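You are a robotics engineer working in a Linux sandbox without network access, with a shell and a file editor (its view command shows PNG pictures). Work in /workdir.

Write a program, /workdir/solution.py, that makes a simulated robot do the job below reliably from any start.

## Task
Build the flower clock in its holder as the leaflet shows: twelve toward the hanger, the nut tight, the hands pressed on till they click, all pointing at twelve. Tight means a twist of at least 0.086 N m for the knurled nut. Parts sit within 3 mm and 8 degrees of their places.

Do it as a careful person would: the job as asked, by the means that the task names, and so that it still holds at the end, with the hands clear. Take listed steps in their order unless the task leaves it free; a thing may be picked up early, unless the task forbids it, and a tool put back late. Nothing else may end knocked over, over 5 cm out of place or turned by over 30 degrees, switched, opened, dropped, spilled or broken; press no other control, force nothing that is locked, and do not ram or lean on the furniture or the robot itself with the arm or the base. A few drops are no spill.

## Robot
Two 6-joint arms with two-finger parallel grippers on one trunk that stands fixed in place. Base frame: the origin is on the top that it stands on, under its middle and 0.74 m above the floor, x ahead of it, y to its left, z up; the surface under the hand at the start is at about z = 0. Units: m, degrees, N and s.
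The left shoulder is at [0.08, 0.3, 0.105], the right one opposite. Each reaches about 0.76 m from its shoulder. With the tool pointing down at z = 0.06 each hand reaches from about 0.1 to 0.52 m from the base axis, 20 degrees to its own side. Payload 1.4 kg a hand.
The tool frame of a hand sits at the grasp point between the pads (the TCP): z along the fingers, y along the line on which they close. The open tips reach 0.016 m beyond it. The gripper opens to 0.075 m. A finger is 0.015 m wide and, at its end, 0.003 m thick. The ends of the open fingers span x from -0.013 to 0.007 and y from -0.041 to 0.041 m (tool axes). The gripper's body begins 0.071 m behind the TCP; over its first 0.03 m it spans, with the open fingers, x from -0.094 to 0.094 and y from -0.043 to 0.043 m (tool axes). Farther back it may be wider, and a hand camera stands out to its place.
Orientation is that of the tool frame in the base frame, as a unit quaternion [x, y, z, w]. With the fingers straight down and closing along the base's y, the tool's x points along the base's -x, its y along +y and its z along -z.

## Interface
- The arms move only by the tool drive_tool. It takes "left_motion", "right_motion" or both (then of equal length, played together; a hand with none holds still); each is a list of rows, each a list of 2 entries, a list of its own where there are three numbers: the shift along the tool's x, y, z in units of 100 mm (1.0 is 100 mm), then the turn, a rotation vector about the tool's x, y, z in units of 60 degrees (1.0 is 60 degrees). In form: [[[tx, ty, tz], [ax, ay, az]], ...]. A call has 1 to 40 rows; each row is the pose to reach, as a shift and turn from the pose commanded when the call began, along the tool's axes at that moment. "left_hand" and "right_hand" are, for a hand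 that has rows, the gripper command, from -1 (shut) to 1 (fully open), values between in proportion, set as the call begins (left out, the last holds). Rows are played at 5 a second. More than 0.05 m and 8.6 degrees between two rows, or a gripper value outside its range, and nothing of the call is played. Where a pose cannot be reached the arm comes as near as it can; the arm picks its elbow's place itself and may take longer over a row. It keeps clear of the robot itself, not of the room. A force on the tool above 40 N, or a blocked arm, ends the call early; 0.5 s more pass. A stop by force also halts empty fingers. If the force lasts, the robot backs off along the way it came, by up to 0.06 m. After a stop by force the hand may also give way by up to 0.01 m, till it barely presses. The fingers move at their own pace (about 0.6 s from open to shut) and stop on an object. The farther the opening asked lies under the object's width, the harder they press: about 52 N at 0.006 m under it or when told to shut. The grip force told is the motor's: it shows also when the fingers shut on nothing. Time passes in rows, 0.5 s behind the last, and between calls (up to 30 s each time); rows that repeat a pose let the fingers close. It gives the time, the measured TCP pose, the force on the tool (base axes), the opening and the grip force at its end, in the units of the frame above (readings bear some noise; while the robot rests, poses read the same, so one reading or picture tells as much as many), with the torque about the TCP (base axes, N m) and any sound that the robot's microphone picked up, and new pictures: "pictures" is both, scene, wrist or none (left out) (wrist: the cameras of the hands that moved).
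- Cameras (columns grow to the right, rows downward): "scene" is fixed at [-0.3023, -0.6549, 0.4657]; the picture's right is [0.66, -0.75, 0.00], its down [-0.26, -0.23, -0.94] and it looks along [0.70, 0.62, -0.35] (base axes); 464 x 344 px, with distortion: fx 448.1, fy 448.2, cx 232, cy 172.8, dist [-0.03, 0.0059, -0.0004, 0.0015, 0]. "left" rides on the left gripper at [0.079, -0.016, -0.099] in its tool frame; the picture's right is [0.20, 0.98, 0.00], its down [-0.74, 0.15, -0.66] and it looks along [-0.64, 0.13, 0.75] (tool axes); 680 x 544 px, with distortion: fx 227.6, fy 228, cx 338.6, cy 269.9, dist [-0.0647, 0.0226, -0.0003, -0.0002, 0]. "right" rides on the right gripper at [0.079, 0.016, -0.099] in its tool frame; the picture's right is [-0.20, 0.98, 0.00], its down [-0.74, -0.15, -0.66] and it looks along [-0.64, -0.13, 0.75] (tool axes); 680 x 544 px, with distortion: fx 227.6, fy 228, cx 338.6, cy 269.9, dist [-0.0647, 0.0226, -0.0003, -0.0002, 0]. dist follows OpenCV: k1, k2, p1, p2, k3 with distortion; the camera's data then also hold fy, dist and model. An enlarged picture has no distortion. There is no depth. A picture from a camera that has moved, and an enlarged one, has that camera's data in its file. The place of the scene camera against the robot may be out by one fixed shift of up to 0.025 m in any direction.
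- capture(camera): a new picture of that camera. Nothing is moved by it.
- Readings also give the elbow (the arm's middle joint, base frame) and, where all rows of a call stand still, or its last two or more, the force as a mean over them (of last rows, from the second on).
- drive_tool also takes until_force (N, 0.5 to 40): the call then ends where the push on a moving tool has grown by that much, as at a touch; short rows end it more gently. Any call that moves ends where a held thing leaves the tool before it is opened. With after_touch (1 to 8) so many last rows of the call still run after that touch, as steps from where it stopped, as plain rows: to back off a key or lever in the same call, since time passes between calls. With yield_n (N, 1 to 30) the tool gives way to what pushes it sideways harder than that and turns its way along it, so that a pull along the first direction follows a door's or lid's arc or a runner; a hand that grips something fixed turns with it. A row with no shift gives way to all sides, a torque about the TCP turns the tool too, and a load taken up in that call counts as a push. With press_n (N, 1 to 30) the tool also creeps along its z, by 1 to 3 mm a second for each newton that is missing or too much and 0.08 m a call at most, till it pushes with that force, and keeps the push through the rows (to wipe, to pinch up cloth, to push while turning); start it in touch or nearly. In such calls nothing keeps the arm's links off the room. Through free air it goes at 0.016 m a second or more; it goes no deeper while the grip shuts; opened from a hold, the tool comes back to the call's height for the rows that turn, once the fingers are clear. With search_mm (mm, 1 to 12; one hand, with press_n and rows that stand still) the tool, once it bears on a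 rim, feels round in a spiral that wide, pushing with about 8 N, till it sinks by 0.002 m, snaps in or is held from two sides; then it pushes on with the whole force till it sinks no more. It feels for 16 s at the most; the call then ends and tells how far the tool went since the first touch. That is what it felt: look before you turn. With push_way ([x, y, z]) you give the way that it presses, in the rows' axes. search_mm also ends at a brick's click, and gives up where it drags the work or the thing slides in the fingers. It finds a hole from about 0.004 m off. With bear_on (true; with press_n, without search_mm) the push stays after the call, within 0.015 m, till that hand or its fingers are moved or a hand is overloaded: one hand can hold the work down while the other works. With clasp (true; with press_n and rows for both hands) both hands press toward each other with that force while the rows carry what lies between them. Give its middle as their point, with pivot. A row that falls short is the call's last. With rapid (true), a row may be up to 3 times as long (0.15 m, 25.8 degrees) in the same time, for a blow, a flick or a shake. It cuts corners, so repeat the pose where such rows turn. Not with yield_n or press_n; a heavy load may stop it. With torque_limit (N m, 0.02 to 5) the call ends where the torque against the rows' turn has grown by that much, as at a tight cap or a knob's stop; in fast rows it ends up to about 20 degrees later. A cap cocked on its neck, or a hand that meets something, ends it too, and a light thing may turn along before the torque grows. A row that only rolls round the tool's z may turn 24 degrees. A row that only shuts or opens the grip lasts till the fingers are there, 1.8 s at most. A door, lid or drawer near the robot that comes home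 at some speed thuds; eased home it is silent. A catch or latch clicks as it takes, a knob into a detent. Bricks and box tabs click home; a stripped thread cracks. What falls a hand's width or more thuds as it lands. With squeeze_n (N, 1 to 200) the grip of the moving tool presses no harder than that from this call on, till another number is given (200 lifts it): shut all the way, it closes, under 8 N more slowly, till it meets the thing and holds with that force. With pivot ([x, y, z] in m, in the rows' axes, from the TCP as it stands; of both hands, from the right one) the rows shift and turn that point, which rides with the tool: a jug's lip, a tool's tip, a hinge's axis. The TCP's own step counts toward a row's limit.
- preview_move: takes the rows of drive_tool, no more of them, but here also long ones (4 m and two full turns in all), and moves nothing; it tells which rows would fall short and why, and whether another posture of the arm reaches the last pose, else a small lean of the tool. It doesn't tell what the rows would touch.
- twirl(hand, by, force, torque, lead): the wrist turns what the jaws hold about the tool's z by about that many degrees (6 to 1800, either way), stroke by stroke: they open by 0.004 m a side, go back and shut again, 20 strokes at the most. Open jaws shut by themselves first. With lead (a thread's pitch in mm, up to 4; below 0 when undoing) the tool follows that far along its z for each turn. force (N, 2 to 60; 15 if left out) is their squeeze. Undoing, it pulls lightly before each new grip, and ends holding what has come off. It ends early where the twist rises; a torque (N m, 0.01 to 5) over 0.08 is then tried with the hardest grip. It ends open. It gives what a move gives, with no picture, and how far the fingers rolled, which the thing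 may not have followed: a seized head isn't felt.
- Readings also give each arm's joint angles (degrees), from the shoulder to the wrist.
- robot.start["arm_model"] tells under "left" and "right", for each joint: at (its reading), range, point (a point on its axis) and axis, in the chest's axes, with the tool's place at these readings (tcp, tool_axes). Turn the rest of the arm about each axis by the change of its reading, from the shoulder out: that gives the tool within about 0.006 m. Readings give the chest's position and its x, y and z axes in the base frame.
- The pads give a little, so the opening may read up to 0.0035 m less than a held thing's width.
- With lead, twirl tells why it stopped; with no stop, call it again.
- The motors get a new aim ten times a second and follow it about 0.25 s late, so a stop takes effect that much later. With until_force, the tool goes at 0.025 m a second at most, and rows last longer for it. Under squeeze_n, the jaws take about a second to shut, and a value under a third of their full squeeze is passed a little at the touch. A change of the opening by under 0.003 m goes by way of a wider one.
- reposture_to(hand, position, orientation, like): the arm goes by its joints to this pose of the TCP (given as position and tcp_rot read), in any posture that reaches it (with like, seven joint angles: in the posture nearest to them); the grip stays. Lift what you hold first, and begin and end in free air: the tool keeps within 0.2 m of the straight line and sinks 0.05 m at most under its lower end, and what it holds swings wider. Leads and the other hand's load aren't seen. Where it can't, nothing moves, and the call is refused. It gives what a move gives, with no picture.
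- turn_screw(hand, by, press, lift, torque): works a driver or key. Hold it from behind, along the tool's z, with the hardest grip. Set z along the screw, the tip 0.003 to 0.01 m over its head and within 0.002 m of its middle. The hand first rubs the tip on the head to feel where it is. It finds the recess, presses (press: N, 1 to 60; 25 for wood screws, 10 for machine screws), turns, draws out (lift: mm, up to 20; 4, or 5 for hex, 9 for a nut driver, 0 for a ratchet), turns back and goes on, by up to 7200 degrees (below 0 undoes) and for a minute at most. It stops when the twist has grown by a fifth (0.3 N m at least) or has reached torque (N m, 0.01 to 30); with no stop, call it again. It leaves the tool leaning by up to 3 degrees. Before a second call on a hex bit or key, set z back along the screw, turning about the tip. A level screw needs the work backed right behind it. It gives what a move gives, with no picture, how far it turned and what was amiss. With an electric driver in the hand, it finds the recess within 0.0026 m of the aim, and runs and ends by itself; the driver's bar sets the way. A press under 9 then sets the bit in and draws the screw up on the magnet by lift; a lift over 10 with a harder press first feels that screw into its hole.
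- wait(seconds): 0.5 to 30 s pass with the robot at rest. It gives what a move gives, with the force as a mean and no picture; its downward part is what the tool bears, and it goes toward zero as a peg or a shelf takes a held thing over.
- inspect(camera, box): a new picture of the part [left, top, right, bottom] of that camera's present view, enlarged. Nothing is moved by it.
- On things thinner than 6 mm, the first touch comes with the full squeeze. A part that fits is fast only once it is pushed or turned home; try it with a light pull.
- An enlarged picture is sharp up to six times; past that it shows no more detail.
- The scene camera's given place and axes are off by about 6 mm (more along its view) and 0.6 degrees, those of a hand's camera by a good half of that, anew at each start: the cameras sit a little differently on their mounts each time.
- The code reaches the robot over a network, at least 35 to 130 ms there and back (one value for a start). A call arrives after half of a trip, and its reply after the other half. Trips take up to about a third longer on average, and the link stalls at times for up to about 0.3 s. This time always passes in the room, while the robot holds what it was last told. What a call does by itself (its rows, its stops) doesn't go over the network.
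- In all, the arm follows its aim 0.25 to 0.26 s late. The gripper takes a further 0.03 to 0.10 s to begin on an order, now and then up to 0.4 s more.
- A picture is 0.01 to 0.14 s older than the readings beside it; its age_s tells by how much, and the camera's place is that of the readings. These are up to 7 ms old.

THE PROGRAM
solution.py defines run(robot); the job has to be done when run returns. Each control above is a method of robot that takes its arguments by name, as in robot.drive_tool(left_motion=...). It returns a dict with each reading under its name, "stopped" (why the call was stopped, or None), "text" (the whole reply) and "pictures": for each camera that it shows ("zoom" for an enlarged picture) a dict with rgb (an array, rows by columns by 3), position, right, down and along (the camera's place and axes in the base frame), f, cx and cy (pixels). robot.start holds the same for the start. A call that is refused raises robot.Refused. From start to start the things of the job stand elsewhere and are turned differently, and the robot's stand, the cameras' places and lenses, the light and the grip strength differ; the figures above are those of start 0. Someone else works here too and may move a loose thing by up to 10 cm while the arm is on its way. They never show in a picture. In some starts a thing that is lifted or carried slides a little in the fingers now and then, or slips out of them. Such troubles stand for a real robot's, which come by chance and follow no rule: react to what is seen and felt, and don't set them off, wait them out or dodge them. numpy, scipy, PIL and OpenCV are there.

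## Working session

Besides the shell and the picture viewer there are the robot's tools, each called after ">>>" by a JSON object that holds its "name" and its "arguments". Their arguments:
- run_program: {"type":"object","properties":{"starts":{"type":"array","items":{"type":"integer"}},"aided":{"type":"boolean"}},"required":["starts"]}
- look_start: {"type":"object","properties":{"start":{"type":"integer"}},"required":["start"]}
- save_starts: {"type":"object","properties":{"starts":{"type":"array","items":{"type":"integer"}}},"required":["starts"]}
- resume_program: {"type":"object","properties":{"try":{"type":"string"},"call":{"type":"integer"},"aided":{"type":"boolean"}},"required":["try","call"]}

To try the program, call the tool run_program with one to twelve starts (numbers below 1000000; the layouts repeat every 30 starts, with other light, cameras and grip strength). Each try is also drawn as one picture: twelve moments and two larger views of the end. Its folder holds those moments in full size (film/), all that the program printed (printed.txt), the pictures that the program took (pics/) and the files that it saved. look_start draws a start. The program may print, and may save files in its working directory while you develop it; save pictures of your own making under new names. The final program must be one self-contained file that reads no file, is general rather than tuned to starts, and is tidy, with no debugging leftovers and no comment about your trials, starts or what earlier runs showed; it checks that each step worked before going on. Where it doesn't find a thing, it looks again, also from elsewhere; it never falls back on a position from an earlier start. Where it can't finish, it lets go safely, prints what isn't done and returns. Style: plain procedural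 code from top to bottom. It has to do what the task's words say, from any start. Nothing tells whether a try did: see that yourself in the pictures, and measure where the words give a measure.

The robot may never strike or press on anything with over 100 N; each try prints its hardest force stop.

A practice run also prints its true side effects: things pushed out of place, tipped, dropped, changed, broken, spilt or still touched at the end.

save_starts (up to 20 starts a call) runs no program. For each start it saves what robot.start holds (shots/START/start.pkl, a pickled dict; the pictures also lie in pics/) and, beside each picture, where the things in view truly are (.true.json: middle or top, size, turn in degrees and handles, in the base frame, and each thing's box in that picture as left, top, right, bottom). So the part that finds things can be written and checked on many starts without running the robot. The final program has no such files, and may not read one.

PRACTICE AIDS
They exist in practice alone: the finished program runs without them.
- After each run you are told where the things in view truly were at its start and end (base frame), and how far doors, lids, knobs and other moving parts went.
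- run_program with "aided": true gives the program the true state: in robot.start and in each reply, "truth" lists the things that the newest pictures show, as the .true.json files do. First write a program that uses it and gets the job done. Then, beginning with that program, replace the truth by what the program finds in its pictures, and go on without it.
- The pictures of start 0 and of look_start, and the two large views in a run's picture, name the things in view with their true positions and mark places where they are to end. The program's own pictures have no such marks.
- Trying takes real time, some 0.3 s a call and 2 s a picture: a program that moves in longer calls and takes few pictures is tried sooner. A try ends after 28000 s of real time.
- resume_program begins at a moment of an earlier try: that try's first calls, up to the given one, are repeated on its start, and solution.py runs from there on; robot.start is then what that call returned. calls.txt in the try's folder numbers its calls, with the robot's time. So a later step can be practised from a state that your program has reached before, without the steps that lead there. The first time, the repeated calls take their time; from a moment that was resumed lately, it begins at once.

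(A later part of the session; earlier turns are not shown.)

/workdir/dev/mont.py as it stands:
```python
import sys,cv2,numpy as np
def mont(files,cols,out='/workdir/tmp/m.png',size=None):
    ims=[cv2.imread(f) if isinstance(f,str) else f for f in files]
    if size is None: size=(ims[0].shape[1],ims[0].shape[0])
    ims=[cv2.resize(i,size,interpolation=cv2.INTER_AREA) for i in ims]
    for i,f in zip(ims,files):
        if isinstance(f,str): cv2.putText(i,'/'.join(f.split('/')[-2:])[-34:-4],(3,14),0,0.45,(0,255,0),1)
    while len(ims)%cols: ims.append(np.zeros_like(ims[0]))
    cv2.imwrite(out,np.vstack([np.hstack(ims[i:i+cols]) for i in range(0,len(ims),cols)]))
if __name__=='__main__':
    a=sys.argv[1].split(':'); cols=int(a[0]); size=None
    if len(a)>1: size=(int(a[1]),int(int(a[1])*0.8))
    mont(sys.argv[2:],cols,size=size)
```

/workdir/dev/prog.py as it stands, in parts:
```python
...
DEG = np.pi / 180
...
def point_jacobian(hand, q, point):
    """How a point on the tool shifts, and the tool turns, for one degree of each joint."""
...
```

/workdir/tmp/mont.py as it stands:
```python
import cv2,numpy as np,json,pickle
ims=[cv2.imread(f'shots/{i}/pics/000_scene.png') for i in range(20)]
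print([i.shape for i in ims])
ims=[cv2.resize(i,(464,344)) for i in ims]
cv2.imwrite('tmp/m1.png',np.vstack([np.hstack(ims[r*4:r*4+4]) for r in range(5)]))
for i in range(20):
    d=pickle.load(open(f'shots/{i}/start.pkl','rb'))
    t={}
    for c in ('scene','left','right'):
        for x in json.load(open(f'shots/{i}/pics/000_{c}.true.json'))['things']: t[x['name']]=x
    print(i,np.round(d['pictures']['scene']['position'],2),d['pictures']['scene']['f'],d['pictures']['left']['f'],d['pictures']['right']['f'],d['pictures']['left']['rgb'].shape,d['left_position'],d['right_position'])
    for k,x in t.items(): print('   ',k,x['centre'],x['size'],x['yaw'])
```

```bash
cd /workdir; cut -c1-240 runs/015_start0/log.txt | grep -v ' pic \|study\|set_open' | sed 's/inhand.*//' | tail -n +60
```

```text
[593 t910] move right (1 calls) ->  miss[0.08 0.22 1.4 ] rot[ 0.03 -0.66  0.5 ] 
[595 t912] trim right (1 calls) -> True miss[-0.25  0.12  0.05] 
[600 t918] move right (1 calls) ->  miss[-1.7   0.03  0.74] rot[ 0.02 -0.45 -0.  ] hour xyz[ -91.28 -301.9    40.34] yaw7.9 tilt1.9 
[604 t923] travel right (3 calls) ->   hour xyz[ -2.86   1.84 107.38] yaw0.3 tilt0.3 
[607 t926] move right (1 calls) ->  miss[-0.34 -0.3  -1.88] rot[0.34 0.35 0.05] hour xyz[-0.45 -0.4  94.6 ] yaw-0.1 tilt0.5 
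[618 t936] trim right (9 calls) -> True miss[-0.    0.06 -0.99] hour xyz[-0.    0.06 95.52] yaw-0.2 tilt0.3 
[619 t938] move right (1 calls) ->  miss[ 0.28 -0.49  0.44] rot[ 0.32  0.18 -0.31] hour xyz[ 0.22 -0.59 87.93] yaw0.3 tilt0.4 
[628 t946] trim right (7 calls) -> True miss[-0.02  0.01 -0.71] hour xyz[-0.02  0.02 86.79] yaw0.2 tilt0.3 
[631 t948] CALL drive_tool None ['heard: snap']
[631 t948] sink right (3 calls) -> True dz-2.1 lag[ 0.07  1.13 -0.   -0.19  0.17  0.01] hour xyz[-0.96  0.47 79.86] yaw0.3 tilt1.2 
[633 t948]    TRUTH hour hand: c[369. -10.  82.] z[0.079, 0.085] yaw-90.0 tilt2 
[636 t952] sink right (3 calls) -> False dz2.4 lag[ 0.06  1.99 -0.16  0.21  0.09  0.06] hour xyz[ 0.16  0.15 79.39] yaw0.2 tilt1.1 
[638 t952] push 2 [-2.94  0.11 97.62] lag [ 0.06  1.99 -0.16  0.21  0.09  0.06] [-4.6, -4.8, 0.4] [-0.02, -0.07, 0.02] 0.0108 21.0
[638 t952]    TRUTH hour hand: c[369. -10.  82.] z[0.079, 0.085] yaw-90.0 tilt2 
[642 t956] sink right (4 calls) -> False dz2.4 lag[ 0.05  2.87 -0.05  0.04  0.01  0.05] hour xyz[ 0.38 -0.6  79.37] yaw0.3 tilt1.3 
[644 t956] push 5 [-2.75  0.03 97.47] lag [ 0.05  2.87 -0.05  0.04  0.01  0.05] [-4.8, -3.9, 3.9] [-0.08, -0.05, -0.01] 0.0108 21.1
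[644 t956]    TRUTH hour hand: c[369. -10.  82.] z[0.079, 0.085] yaw-90.0 tilt2 
[656 t968] sink right (12 calls) -> False dz2.5 lag[0.   3.26 0.   0.   0.   0.  ] hour xyz[ 0.29  0.7  79.47] yaw0.2 tilt3.2 
[658 t968] push 10 [-2.44  0.6  97.77] lag [0.   3.26 0.   0.   0.   0.  ] [-4.7, -5.8, 3.6] [-0.03, -0.04, 0.0] 0.0108 20.5
[658 t968]    TRUTH hour hand: c[369.  -9.  82.] z[0.078, 0.085] yaw-90.0 tilt3 
[670 t979] sink right (12 calls) -> False dz2.7 lag[ 0.1   3.15  0.46 -0.38  0.09  0.08] hour xyz[ 0.39 -0.2  79.7 ] yaw0.2 tilt5.9 
[672 t979] push 16 [-1.93  1.14 97.68] lag [ 0.1   3.15  0.46 -0.38  0.09  0.08] [-5.0, -6.0, 4.2] [0.0, -0.11, -0.06] 0.0109 20.7
[672 t979]    TRUTH hour hand: c[369.  -9.  82.] z[0.078, 0.085] yaw-89.0 tilt4 
[684 t990] sink right (12 calls) -> False dz2.9 lag[ 0.03  3.31  0.57 -0.44  0.08  0.02] hour xyz[ 0.08  0.52 79.92] yaw-0.0 tilt8.1 
[686 t990] push 24 [-1.37  1.79 97.79] lag [ 0.03  3.31  0.57 -0.44  0.08  0.02] [-5.3, -5.0, 5.7] [-0.01, -0.12, -0.02] 0.0109 20.6
[686 t990]    TRUTH hour hand: c[369.  -9.  82.] z[0.078, 0.085] yaw-89.0 tilt5 
[689 t995] move right (1 calls) ->  miss[10.27  9.9   0.31] rot[-2.46 -2.52  0.41] 
[691 t995] let_go right hour hand (5 calls) -> True xyz[ 0.45 -0.08 80.6 ] yaw1.3 tilt1.4 
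[691 t995]    TRUTH hour hand: c[369.  -9.  82.] z[0.08, 0.085] yaw-90.0 tilt0 
[692 t998] === CHECKPOINT hour call 692 real 1447s
[692 t998] choose_top_grip minute hand (0 calls) -> (np.float64(1.1537489854495229), 'right', 0, 10)  
[695 t1004] travel right (3 calls) ->   
[698 t1006] move right (1 calls) ->  miss[ 0.94  0.18 -2.07] rot[-0.03 -0.15 -0.09] 
[701 t1009] move right (1 calls) ->  miss[ 0.53 -0.46 -0.75] rot[-0.03  0.02 -0.18] 
[702 t1009] trim right (0 calls) -> True miss[ 0.19 -0.22 -0.02] 
[707 t1016] move right (1 calls) ->  miss[-3.16  0.69 -1.66] rot[-0.12  0.11  0.13] minu xyz[ -84.37 -360.95   37.8 ] yaw7.5 tilt0.2 
[711 t1022] travel right (3 calls) ->   minu xyz[ -2.96  -0.07 106.44] yaw0.3 tilt0.2 
[714 t1024] move right (1 calls) ->  miss[-0.27 -0.38 -1.51] rot[-0.03  0.03  0.29] minu xyz[-0.28 -0.36 94.99] yaw-0.3 tilt0.1 
[722 t1032] trim right (6 calls) -> True miss[ 0.37  0.09 -0.91] minu xyz[ 0.37  0.08 95.59] yaw-0.0 tilt0.7 
[723 t1033] move right (1 calls) ->  miss[-0.07 -0.09  2.31] rot[-0.41 -0.2  -0.36] minu xyz[-0.01  0.03 94.82] yaw0.4 tilt0.4 
[735 t1043] trim right (10 calls) -> True miss[ 0.11 -0.02  0.16] minu xyz[ 0.11 -0.02 92.66] yaw0.5 tilt0.3 
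[738 t1046] sink right (3 calls) -> True dz-1.1 lag[ 0.03  1.35 -0.21  0.11  0.08 -0.01] minu xyz[-0.35  0.15 85.95] yaw0.5 tilt0.7 
[740 t1046]    TRUTH minute hand: c[376. -10.  88.] z[0.085, 0.091] yaw-90.0 tilt1 
[742 t1048] CALL drive_tool None ['heard: snap']
[743 t1049] sink right (3 calls) -> False dz2.8 lag[ 0.    1.82 -0.03  0.02  0.    0.  ] minu xyz[ 0.35 -0.01 84.76] yaw0.4 tilt0.9 
[745 t1049] push 2 [ -2.1   -0.08 103.09] lag [ 0.    1.82 -0.03  0.02  0.    0.  ] [0.1, -0.7, 4.5] [-0.06, 0.03, -0.01] 0.011 21.6
[745 t1049]    TRUTH minute hand: c[376. -10.  87.] z[0.084, 0.09] yaw-90.0 tilt1 
[749 t1054] sink right (4 calls) -> False dz2.3 lag[-0.01  2.64  0.    0.01 -0.   -0.01] minu xyz[ 0.44 -0.18 84.28] yaw0.4 tilt1.1 
[751 t1054] push 5 [ -2.02  -0.12 103.06] lag [-0.01  2.64  0.    0.01 -0.   -0.01] [-4.6, -3.9, 3.7] [-0.02, -0.03, -0.02] 0.011 22.1
[751 t1054]    TRUTH minute hand: c[376. -10.  87.] z[0.084, 0.09] yaw-90.0 tilt1 
[763 t1065] sink right (12 calls) -> False dz2.5 lag[-0.01  2.63  1.14 -0.95  0.08  0.07] minu xyz[ 0.84  0.13 84.54] yaw0.3 tilt3.4 
[765 t1065] push 10 [ -1.25   0.69 103.06] lag [-0.01  2.63  1.14 -0.95  0.08  0.07] [-6.0, -4.8, 4.7] [-0.03, -0.1, -0.05] 0.011 22.0
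[765 t1065]    TRUTH minute hand: c[376.  -9.  87.] z[0.083, 0.09] yaw-90.0 tilt2 
[777 t1076] sink right (12 calls) -> False dz2.9 lag[-0.01  2.87  0.3  -0.28 -0.   -0.02] minu xyz[ 0.66  0.38 84.86] yaw0.3 tilt5.7 
[779 t1076] push 16 [ -0.71   1.31 103.09] lag [-0.01  2.87  0.3  -0.28 -0.   -0.02] [-5.1, -6.0, 3.9] [-0.03, -0.07, 0.0] 0.011 22.3
[779 t1076]    TRUTH minute hand: c[376.  -9.  87.] z[0.083, 0.091] yaw-89.0 tilt3 
[791 t1087] sink right (12 calls) -> False dz2.3 lag[ 0.06  3.56  0.26 -0.27  0.   -0.06] minu xyz[ 0.81 -0.03 84.28] yaw0.1 tilt7.5 
[793 t1087] push 24 [ -0.21   1.74 102.63] lag [ 0.06  3.56  0.26 -0.27  0.   -0.06] [-6.1, -4.9, 6.1] [0.04, -0.09, -0.03] 0.0111 22.0
[793 t1087]    TRUTH minute hand: c[376.  -9.  87.] z[0.083, 0.091] yaw-89.0 tilt4 
[795 t1090] CALL drive_tool None ['heard: pop']
[796 t1092] move right (1 calls) ->  miss[7.52 7.63 1.1 ] rot[-1.77 -1.97  0.36] 
[798 t1092] let_go right minute hand (5 calls) -> True xyz[ 0.24 -0.21 85.58] yaw1.4 tilt2.4 
[798 t1092]    TRUTH minute hand: c[376.  -9.  86.] z[0.081, 0.091] yaw-89.0 tilt6 
[799 t1094] === CHECKPOINT minute call 799 real 1719s
[799 t1094] choose_top_grip second hand (0 calls) -> (np.float64(1.1538940966842186), 'right', 0, 10)  
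[802 t1101] travel right (3 calls) ->   
[805 t1103] move right (1 calls) ->  miss[ 1.08  0.66 -0.26] rot[-0.1   0.18  0.13] 
[808 t1106] move right (1 calls) ->  miss[ 0.54 -0.75 -1.74] rot[ 0.11  0.02 -0.18] 
[811 t1108] trim right (2 calls) -> True miss[ 0.07 -0.17 -0.32] 
[816 t1115] move right (1 calls) ->  miss[-1.49  1.2  -1.29] rot[-0.36  0.45  0.15] seco xyz[ -74.85 -420.23   38.17] yaw7.8 tilt1.5 
[820 t1121] travel right (3 calls) ->   seco xyz[ -1.82  -1.47 104.64] yaw0.4 tilt0.2 
[823 t1124] move right (1 calls) ->  miss[-0.76 -0.84 -2.16] rot[ 0.18 -0.1   0.3 ] seco xyz[-0.74 -0.89 94.35] yaw-0.3 tilt0.2 
[839 t1138] trim right (14 calls) -> False miss[ 0.95  1.53 -0.33] seco xyz[ 0.96  1.52 96.17] yaw-0.2 tilt1.0 
[843 t1141] sink right (4 calls) -> True dz0.3 lag[-0.01  1.32 -0.11  0.05 -0.   -0.02] seco xyz[ 0.68  0.99 91.27] yaw-0.2 tilt0.3 
[845 t1141]    TRUTH second hand: c[377.  -9.  94.] z[0.091, 0.098] yaw-91.0 tilt1 
[847 t1144] CALL drive_tool None ['heard: snap']
[847 t1144] sink right (2 calls) -> False dz4.0 lag[ 0.1   1.99 -0.21  0.15  0.18  0.08] seco xyz[ 1.21  0.31 90.99] yaw-0.3 tilt0.4 
[849 t1144] push 2 [ -2.71   0.79 108.75] lag [ 0.1   1.99 -0.21  0.15  0.18  0.08] [-4.8, -5.2, 1.4] [0.02, -0.03, -0.03] 0.0112 20.8
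[849 t1144]    TRUTH second hand: c[377. -10.  93.] z[0.09, 0.096] yaw-91.0 tilt1 
[854 t1149] sink right (5 calls) -> False dz2.9 lag[ 0.02  2.79 -0.    0.    0.    0.02] seco xyz[ 1.41  0.34 89.86] yaw-0.2 tilt0.2 
[856 t1149] push 5 [ -2.47   0.67 107.77] lag [ 0.02  2.79 -0.    0.    0.    0.02] [-4.8, -5.5, 3.7] [-0.03, -0.06, 0.02] 0.0113 20.8
[856 t1149]    TRUTH second hand: c[378. -10.  93.] z[0.09, 0.096] yaw-91.0 tilt1 
[868 t1160] sink right (12 calls) -> False dz2.8 lag[-0.05  3.24  0.64 -0.57 -0.17 -0.17] seco xyz[ 1.17  0.81 89.76] yaw-0.3 tilt2.4 
[870 t1160] push 10 [ -1.99   1.18 107.69] lag [-0.05  3.24  0.64 -0.57 -0.17 -0.17] [-5.4, -5.0, 5.0] [-0.04, -0.06, -0.02] 0.0113 21.2
[870 t1160]    TRUTH second hand: c[378.  -9.  93.] z[0.09, 0.096] yaw-91.0 tilt1 
[882 t1171] sink right (12 calls) -> False dz2.7 lag[ 0.03  3.09  0.89 -0.75 -0.08 -0.1 ] seco xyz[ 0.48  1.1  89.72] yaw-0.3 tilt4.8 
[884 t1171] push 16 [ -1.65   1.69 107.54] lag [ 0.03  3.09  0.89 -0.75 -0.08 -0.1 ] [-4.7, -5.5, 5.8] [0.03, -0.02, -0.02] 0.0113 21.2
[884 t1171]    TRUTH second hand: c[378.  -9.  93.] z[0.09, 0.096] yaw-91.0 tilt2 
[896 t1182] sink right (12 calls) -> False dz2.5 lag[-0.02  4.22 -0.01  0.04  0.    0.1 ] seco xyz[ 1.19 -0.13 89.55] yaw-0.5 tilt6.5 
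[898 t1182] push 24 [ -1.17   1.81 107.47] lag [-0.02  4.22 -0.01  0.04  0.    0.1 ] [-4.8, -4.4, 6.1] [-0.01, -0.04, 0.01] 0.011 21.5
[898 t1182]    TRUTH second hand: c[378.  -9.  93.] z[0.09, 0.096] yaw-90.0 tilt2 
[901 t1187] move right (1 calls) ->  miss[-1.   -1.21  0.73] rot[-0.23 -0.11  0.02] 
[903 t1187] let_go right second hand (5 calls) -> True xyz[ 0.   -0.21 90.1 ] yaw-0.6 tilt1.7 
[903 t1187]    TRUTH second hand: c[378. -10.  93.] z[0.09, 0.096] yaw-91.0 tilt0 
[904 t1190] === CHECKPOINT second call 904 real 1993s
```

```bash
cd /workdir && rm -f tmp/m.png; ls runs/015_start0/v05[2-9]*.jpg | tr '\n' ' '; python3 dev/mont.py 3:560 runs/015_start0/v0521.jpg runs/015_start0/v0528.jpg runs/015_start0/v0558.jpg runs/015_start0/v0564.jpg runs/015_start0/v0576.jpg runs/015_start0/v0582.jpg
```

```text
runs/015_start0/v0520.jpg runs/015_start0/v0521.jpg runs/015_start0/v0527.jpg runs/015_start0/v0528.jpg runs/015_start0/v0530.jpg runs/015_start0/v0531.jpg runs/015_start0/v0536.jpg runs/015_start0/v0537.jpg runs/015_start0/v0539.jpg runs/015_start0/v0540.jpg runs/015_start0/v0545.jpg runs/015_start0/v0546.jpg runs/015_start0/v0548.jpg runs/015_start0/v0549.jpg runs/015_start0/v0554.jpg runs/015_start0/v0555.jpg runs/015_start0/v0557.jpg runs/015_start0/v0558.jpg runs/015_start0/v0563.jpg runs/015_start0/v0564.jpg runs/015_start0/v0566.jpg runs/015_start0/v0567.jpg runs/015_start0/v0572.jpg runs/015_start0/v0573.jpg runs/015_start0/v0575.jpg runs/015_start0/v0576.jpg runs/015_start0/v0581.jpg runs/015_start0/v0582.jpg runs/015_start0/v0588.jpg runs/015_start0/v0589.jpg runs/015_start0/v0591.jpg runs/015_start0/v0592.jpg runs/015_start0/v0594.jpg runs/015_start0/v0598.jpg runs/015_start0/v0599.jpg 
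```

View /workdir/tmp/m.png

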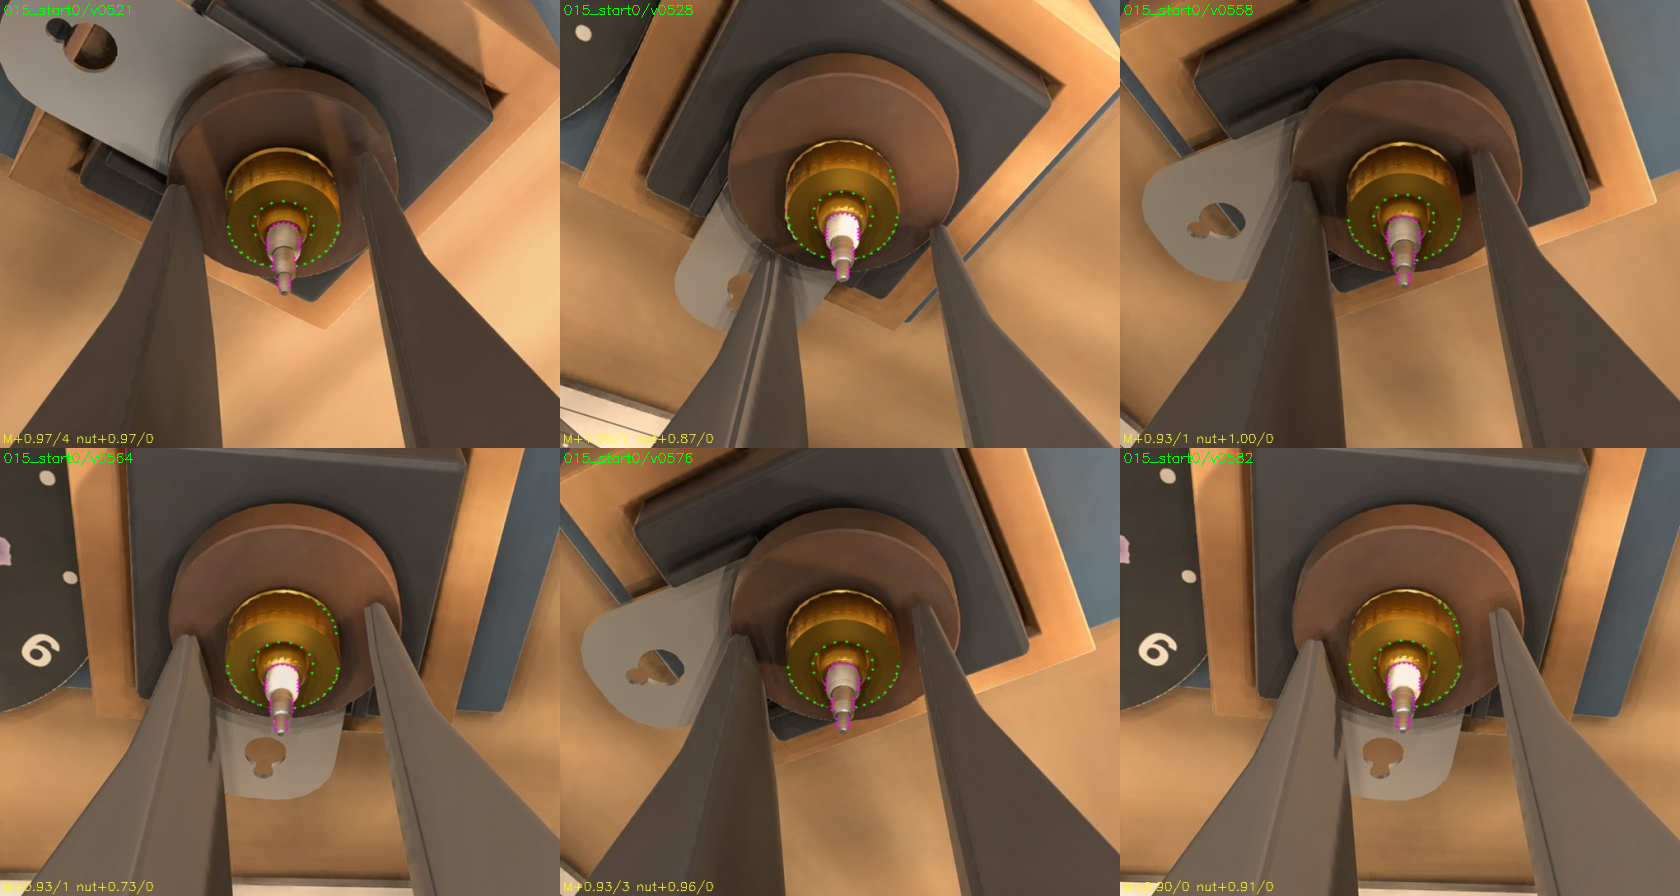

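```bash
cd /workdir && grep 'TRUTH knurled' runs/015_start0/log.txt | sed 's/z\[[^]]*\]//g; s/c\[[^]]*\]//g; s/tilt0//g; s/  */ /g'; grep -n 'dial spacer' runs/014_start0/printed.txt | head -2; cat > dev/stiff.py <<'E'
exec(open('/workdir/dev/prog.py').read())
np.set_printoptions(precision=3,suppress=True,linewidth=200)
rows=[l.split() for l in open('/workdir/runs/015_start0/plays.txt')]
D=np.array([[float(v) for v in r[3:]] for r in rows if r[1]=='right'])
q,c,F=D[:,6:12],D[:,12:18],D[:,18:24]
tau=np.array([point_jacobian('right',qq,np.zeros(3)).T@f/DEG for qq,f in zip(q,F)])
for j in range(6):
    A=np.c_[c[:,j]-q[:,j],np.ones(len(q))]
    k,*_=np.linalg.lstsq(A,tau[:,j],rcond=None); print(j,k,np.std(tau[:,j]-A@k),np.std(tau[:,j]))
E
python3 dev/stiff.py
```

```text
[473 t679] TRUTH knurled nut: yaw-44.0 | brass washer: yaw-32.0 | clock movement: yaw-91.0 | dial spacer: yaw-34.0 
[482 t701] TRUTH knurled nut: yaw136.0 | brass washer: yaw-32.0 | clock movement: yaw-91.0 | dial spacer: yaw-34.0 
[491 t722] TRUTH knurled nut: yaw-44.0 | brass washer: yaw-32.0 | clock movement: yaw-91.0 | dial spacer: yaw-34.0 
[500 t744] TRUTH knurled nut: yaw136.0 | brass washer: yaw-32.0 | clock movement: yaw-91.0 | dial spacer: yaw-34.0 
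[509 t766] TRUTH knurled nut: yaw-44.0 | brass washer: yaw-31.0 | clock movement: yaw-91.0 | dial spacer: yaw-33.0 
[518 t788] TRUTH knurled nut: yaw-125.0 | brass washer: yaw-33.0 | clock movement: yaw-91.0 | dial spacer: yaw-35.0 
[528 t808] TRUTH knurled nut: yaw-125.0 | brass washer: yaw-33.0 | clock movement: yaw-90.0 | dial spacer: yaw-34.0 
[537 t825] TRUTH knurled nut: yaw-132.0 | brass washer: yaw-35.0 | clock movement: yaw-91.0 | dial spacer: yaw-36.0 
[546 t839] TRUTH knurled nut: yaw-145.0 | brass washer: yaw-38.0 | clock movement: yaw-91.0 | dial spacer: yaw-39.0 
[555 t854] TRUTH knurled nut: yaw160.0 | brass washer: yaw-42.0 | clock movement: yaw-91.0 | dial spacer: yaw-43.0 
[564 t868] TRUTH knurled nut: yaw160.0 | brass washer: yaw-42.0 | clock movement: yaw-91.0 | dial spacer: yaw-43.0 
[573 t882] TRUTH knurled nut: yaw131.0 | brass washer: yaw-59.0 | clock movement: yaw-91.0 | dial spacer: yaw-51.0 
[582 t896] TRUTH knurled nut: yaw125.0 | brass washer: yaw-60.0 | clock movement: yaw-91.0 | dial spacer: yaw-52.0 
0 [-0.1   0.05] 0.230582606732299 0.23095642793139412
1 [-0.418 -0.435] 0.7120781579234419 1.0379460083068102
2 [-1.175  0.143] 0.9048610583331571 1.0551780154193713
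3 [0.536 0.675] 1.2084947424801027 1.251479884245069
4 [-0.071 -0.009] 0.10571808554362422 0.10753695389326495
5 [ 0.057 -0.107] 0.12850004155793443 0.13079382878143225
```

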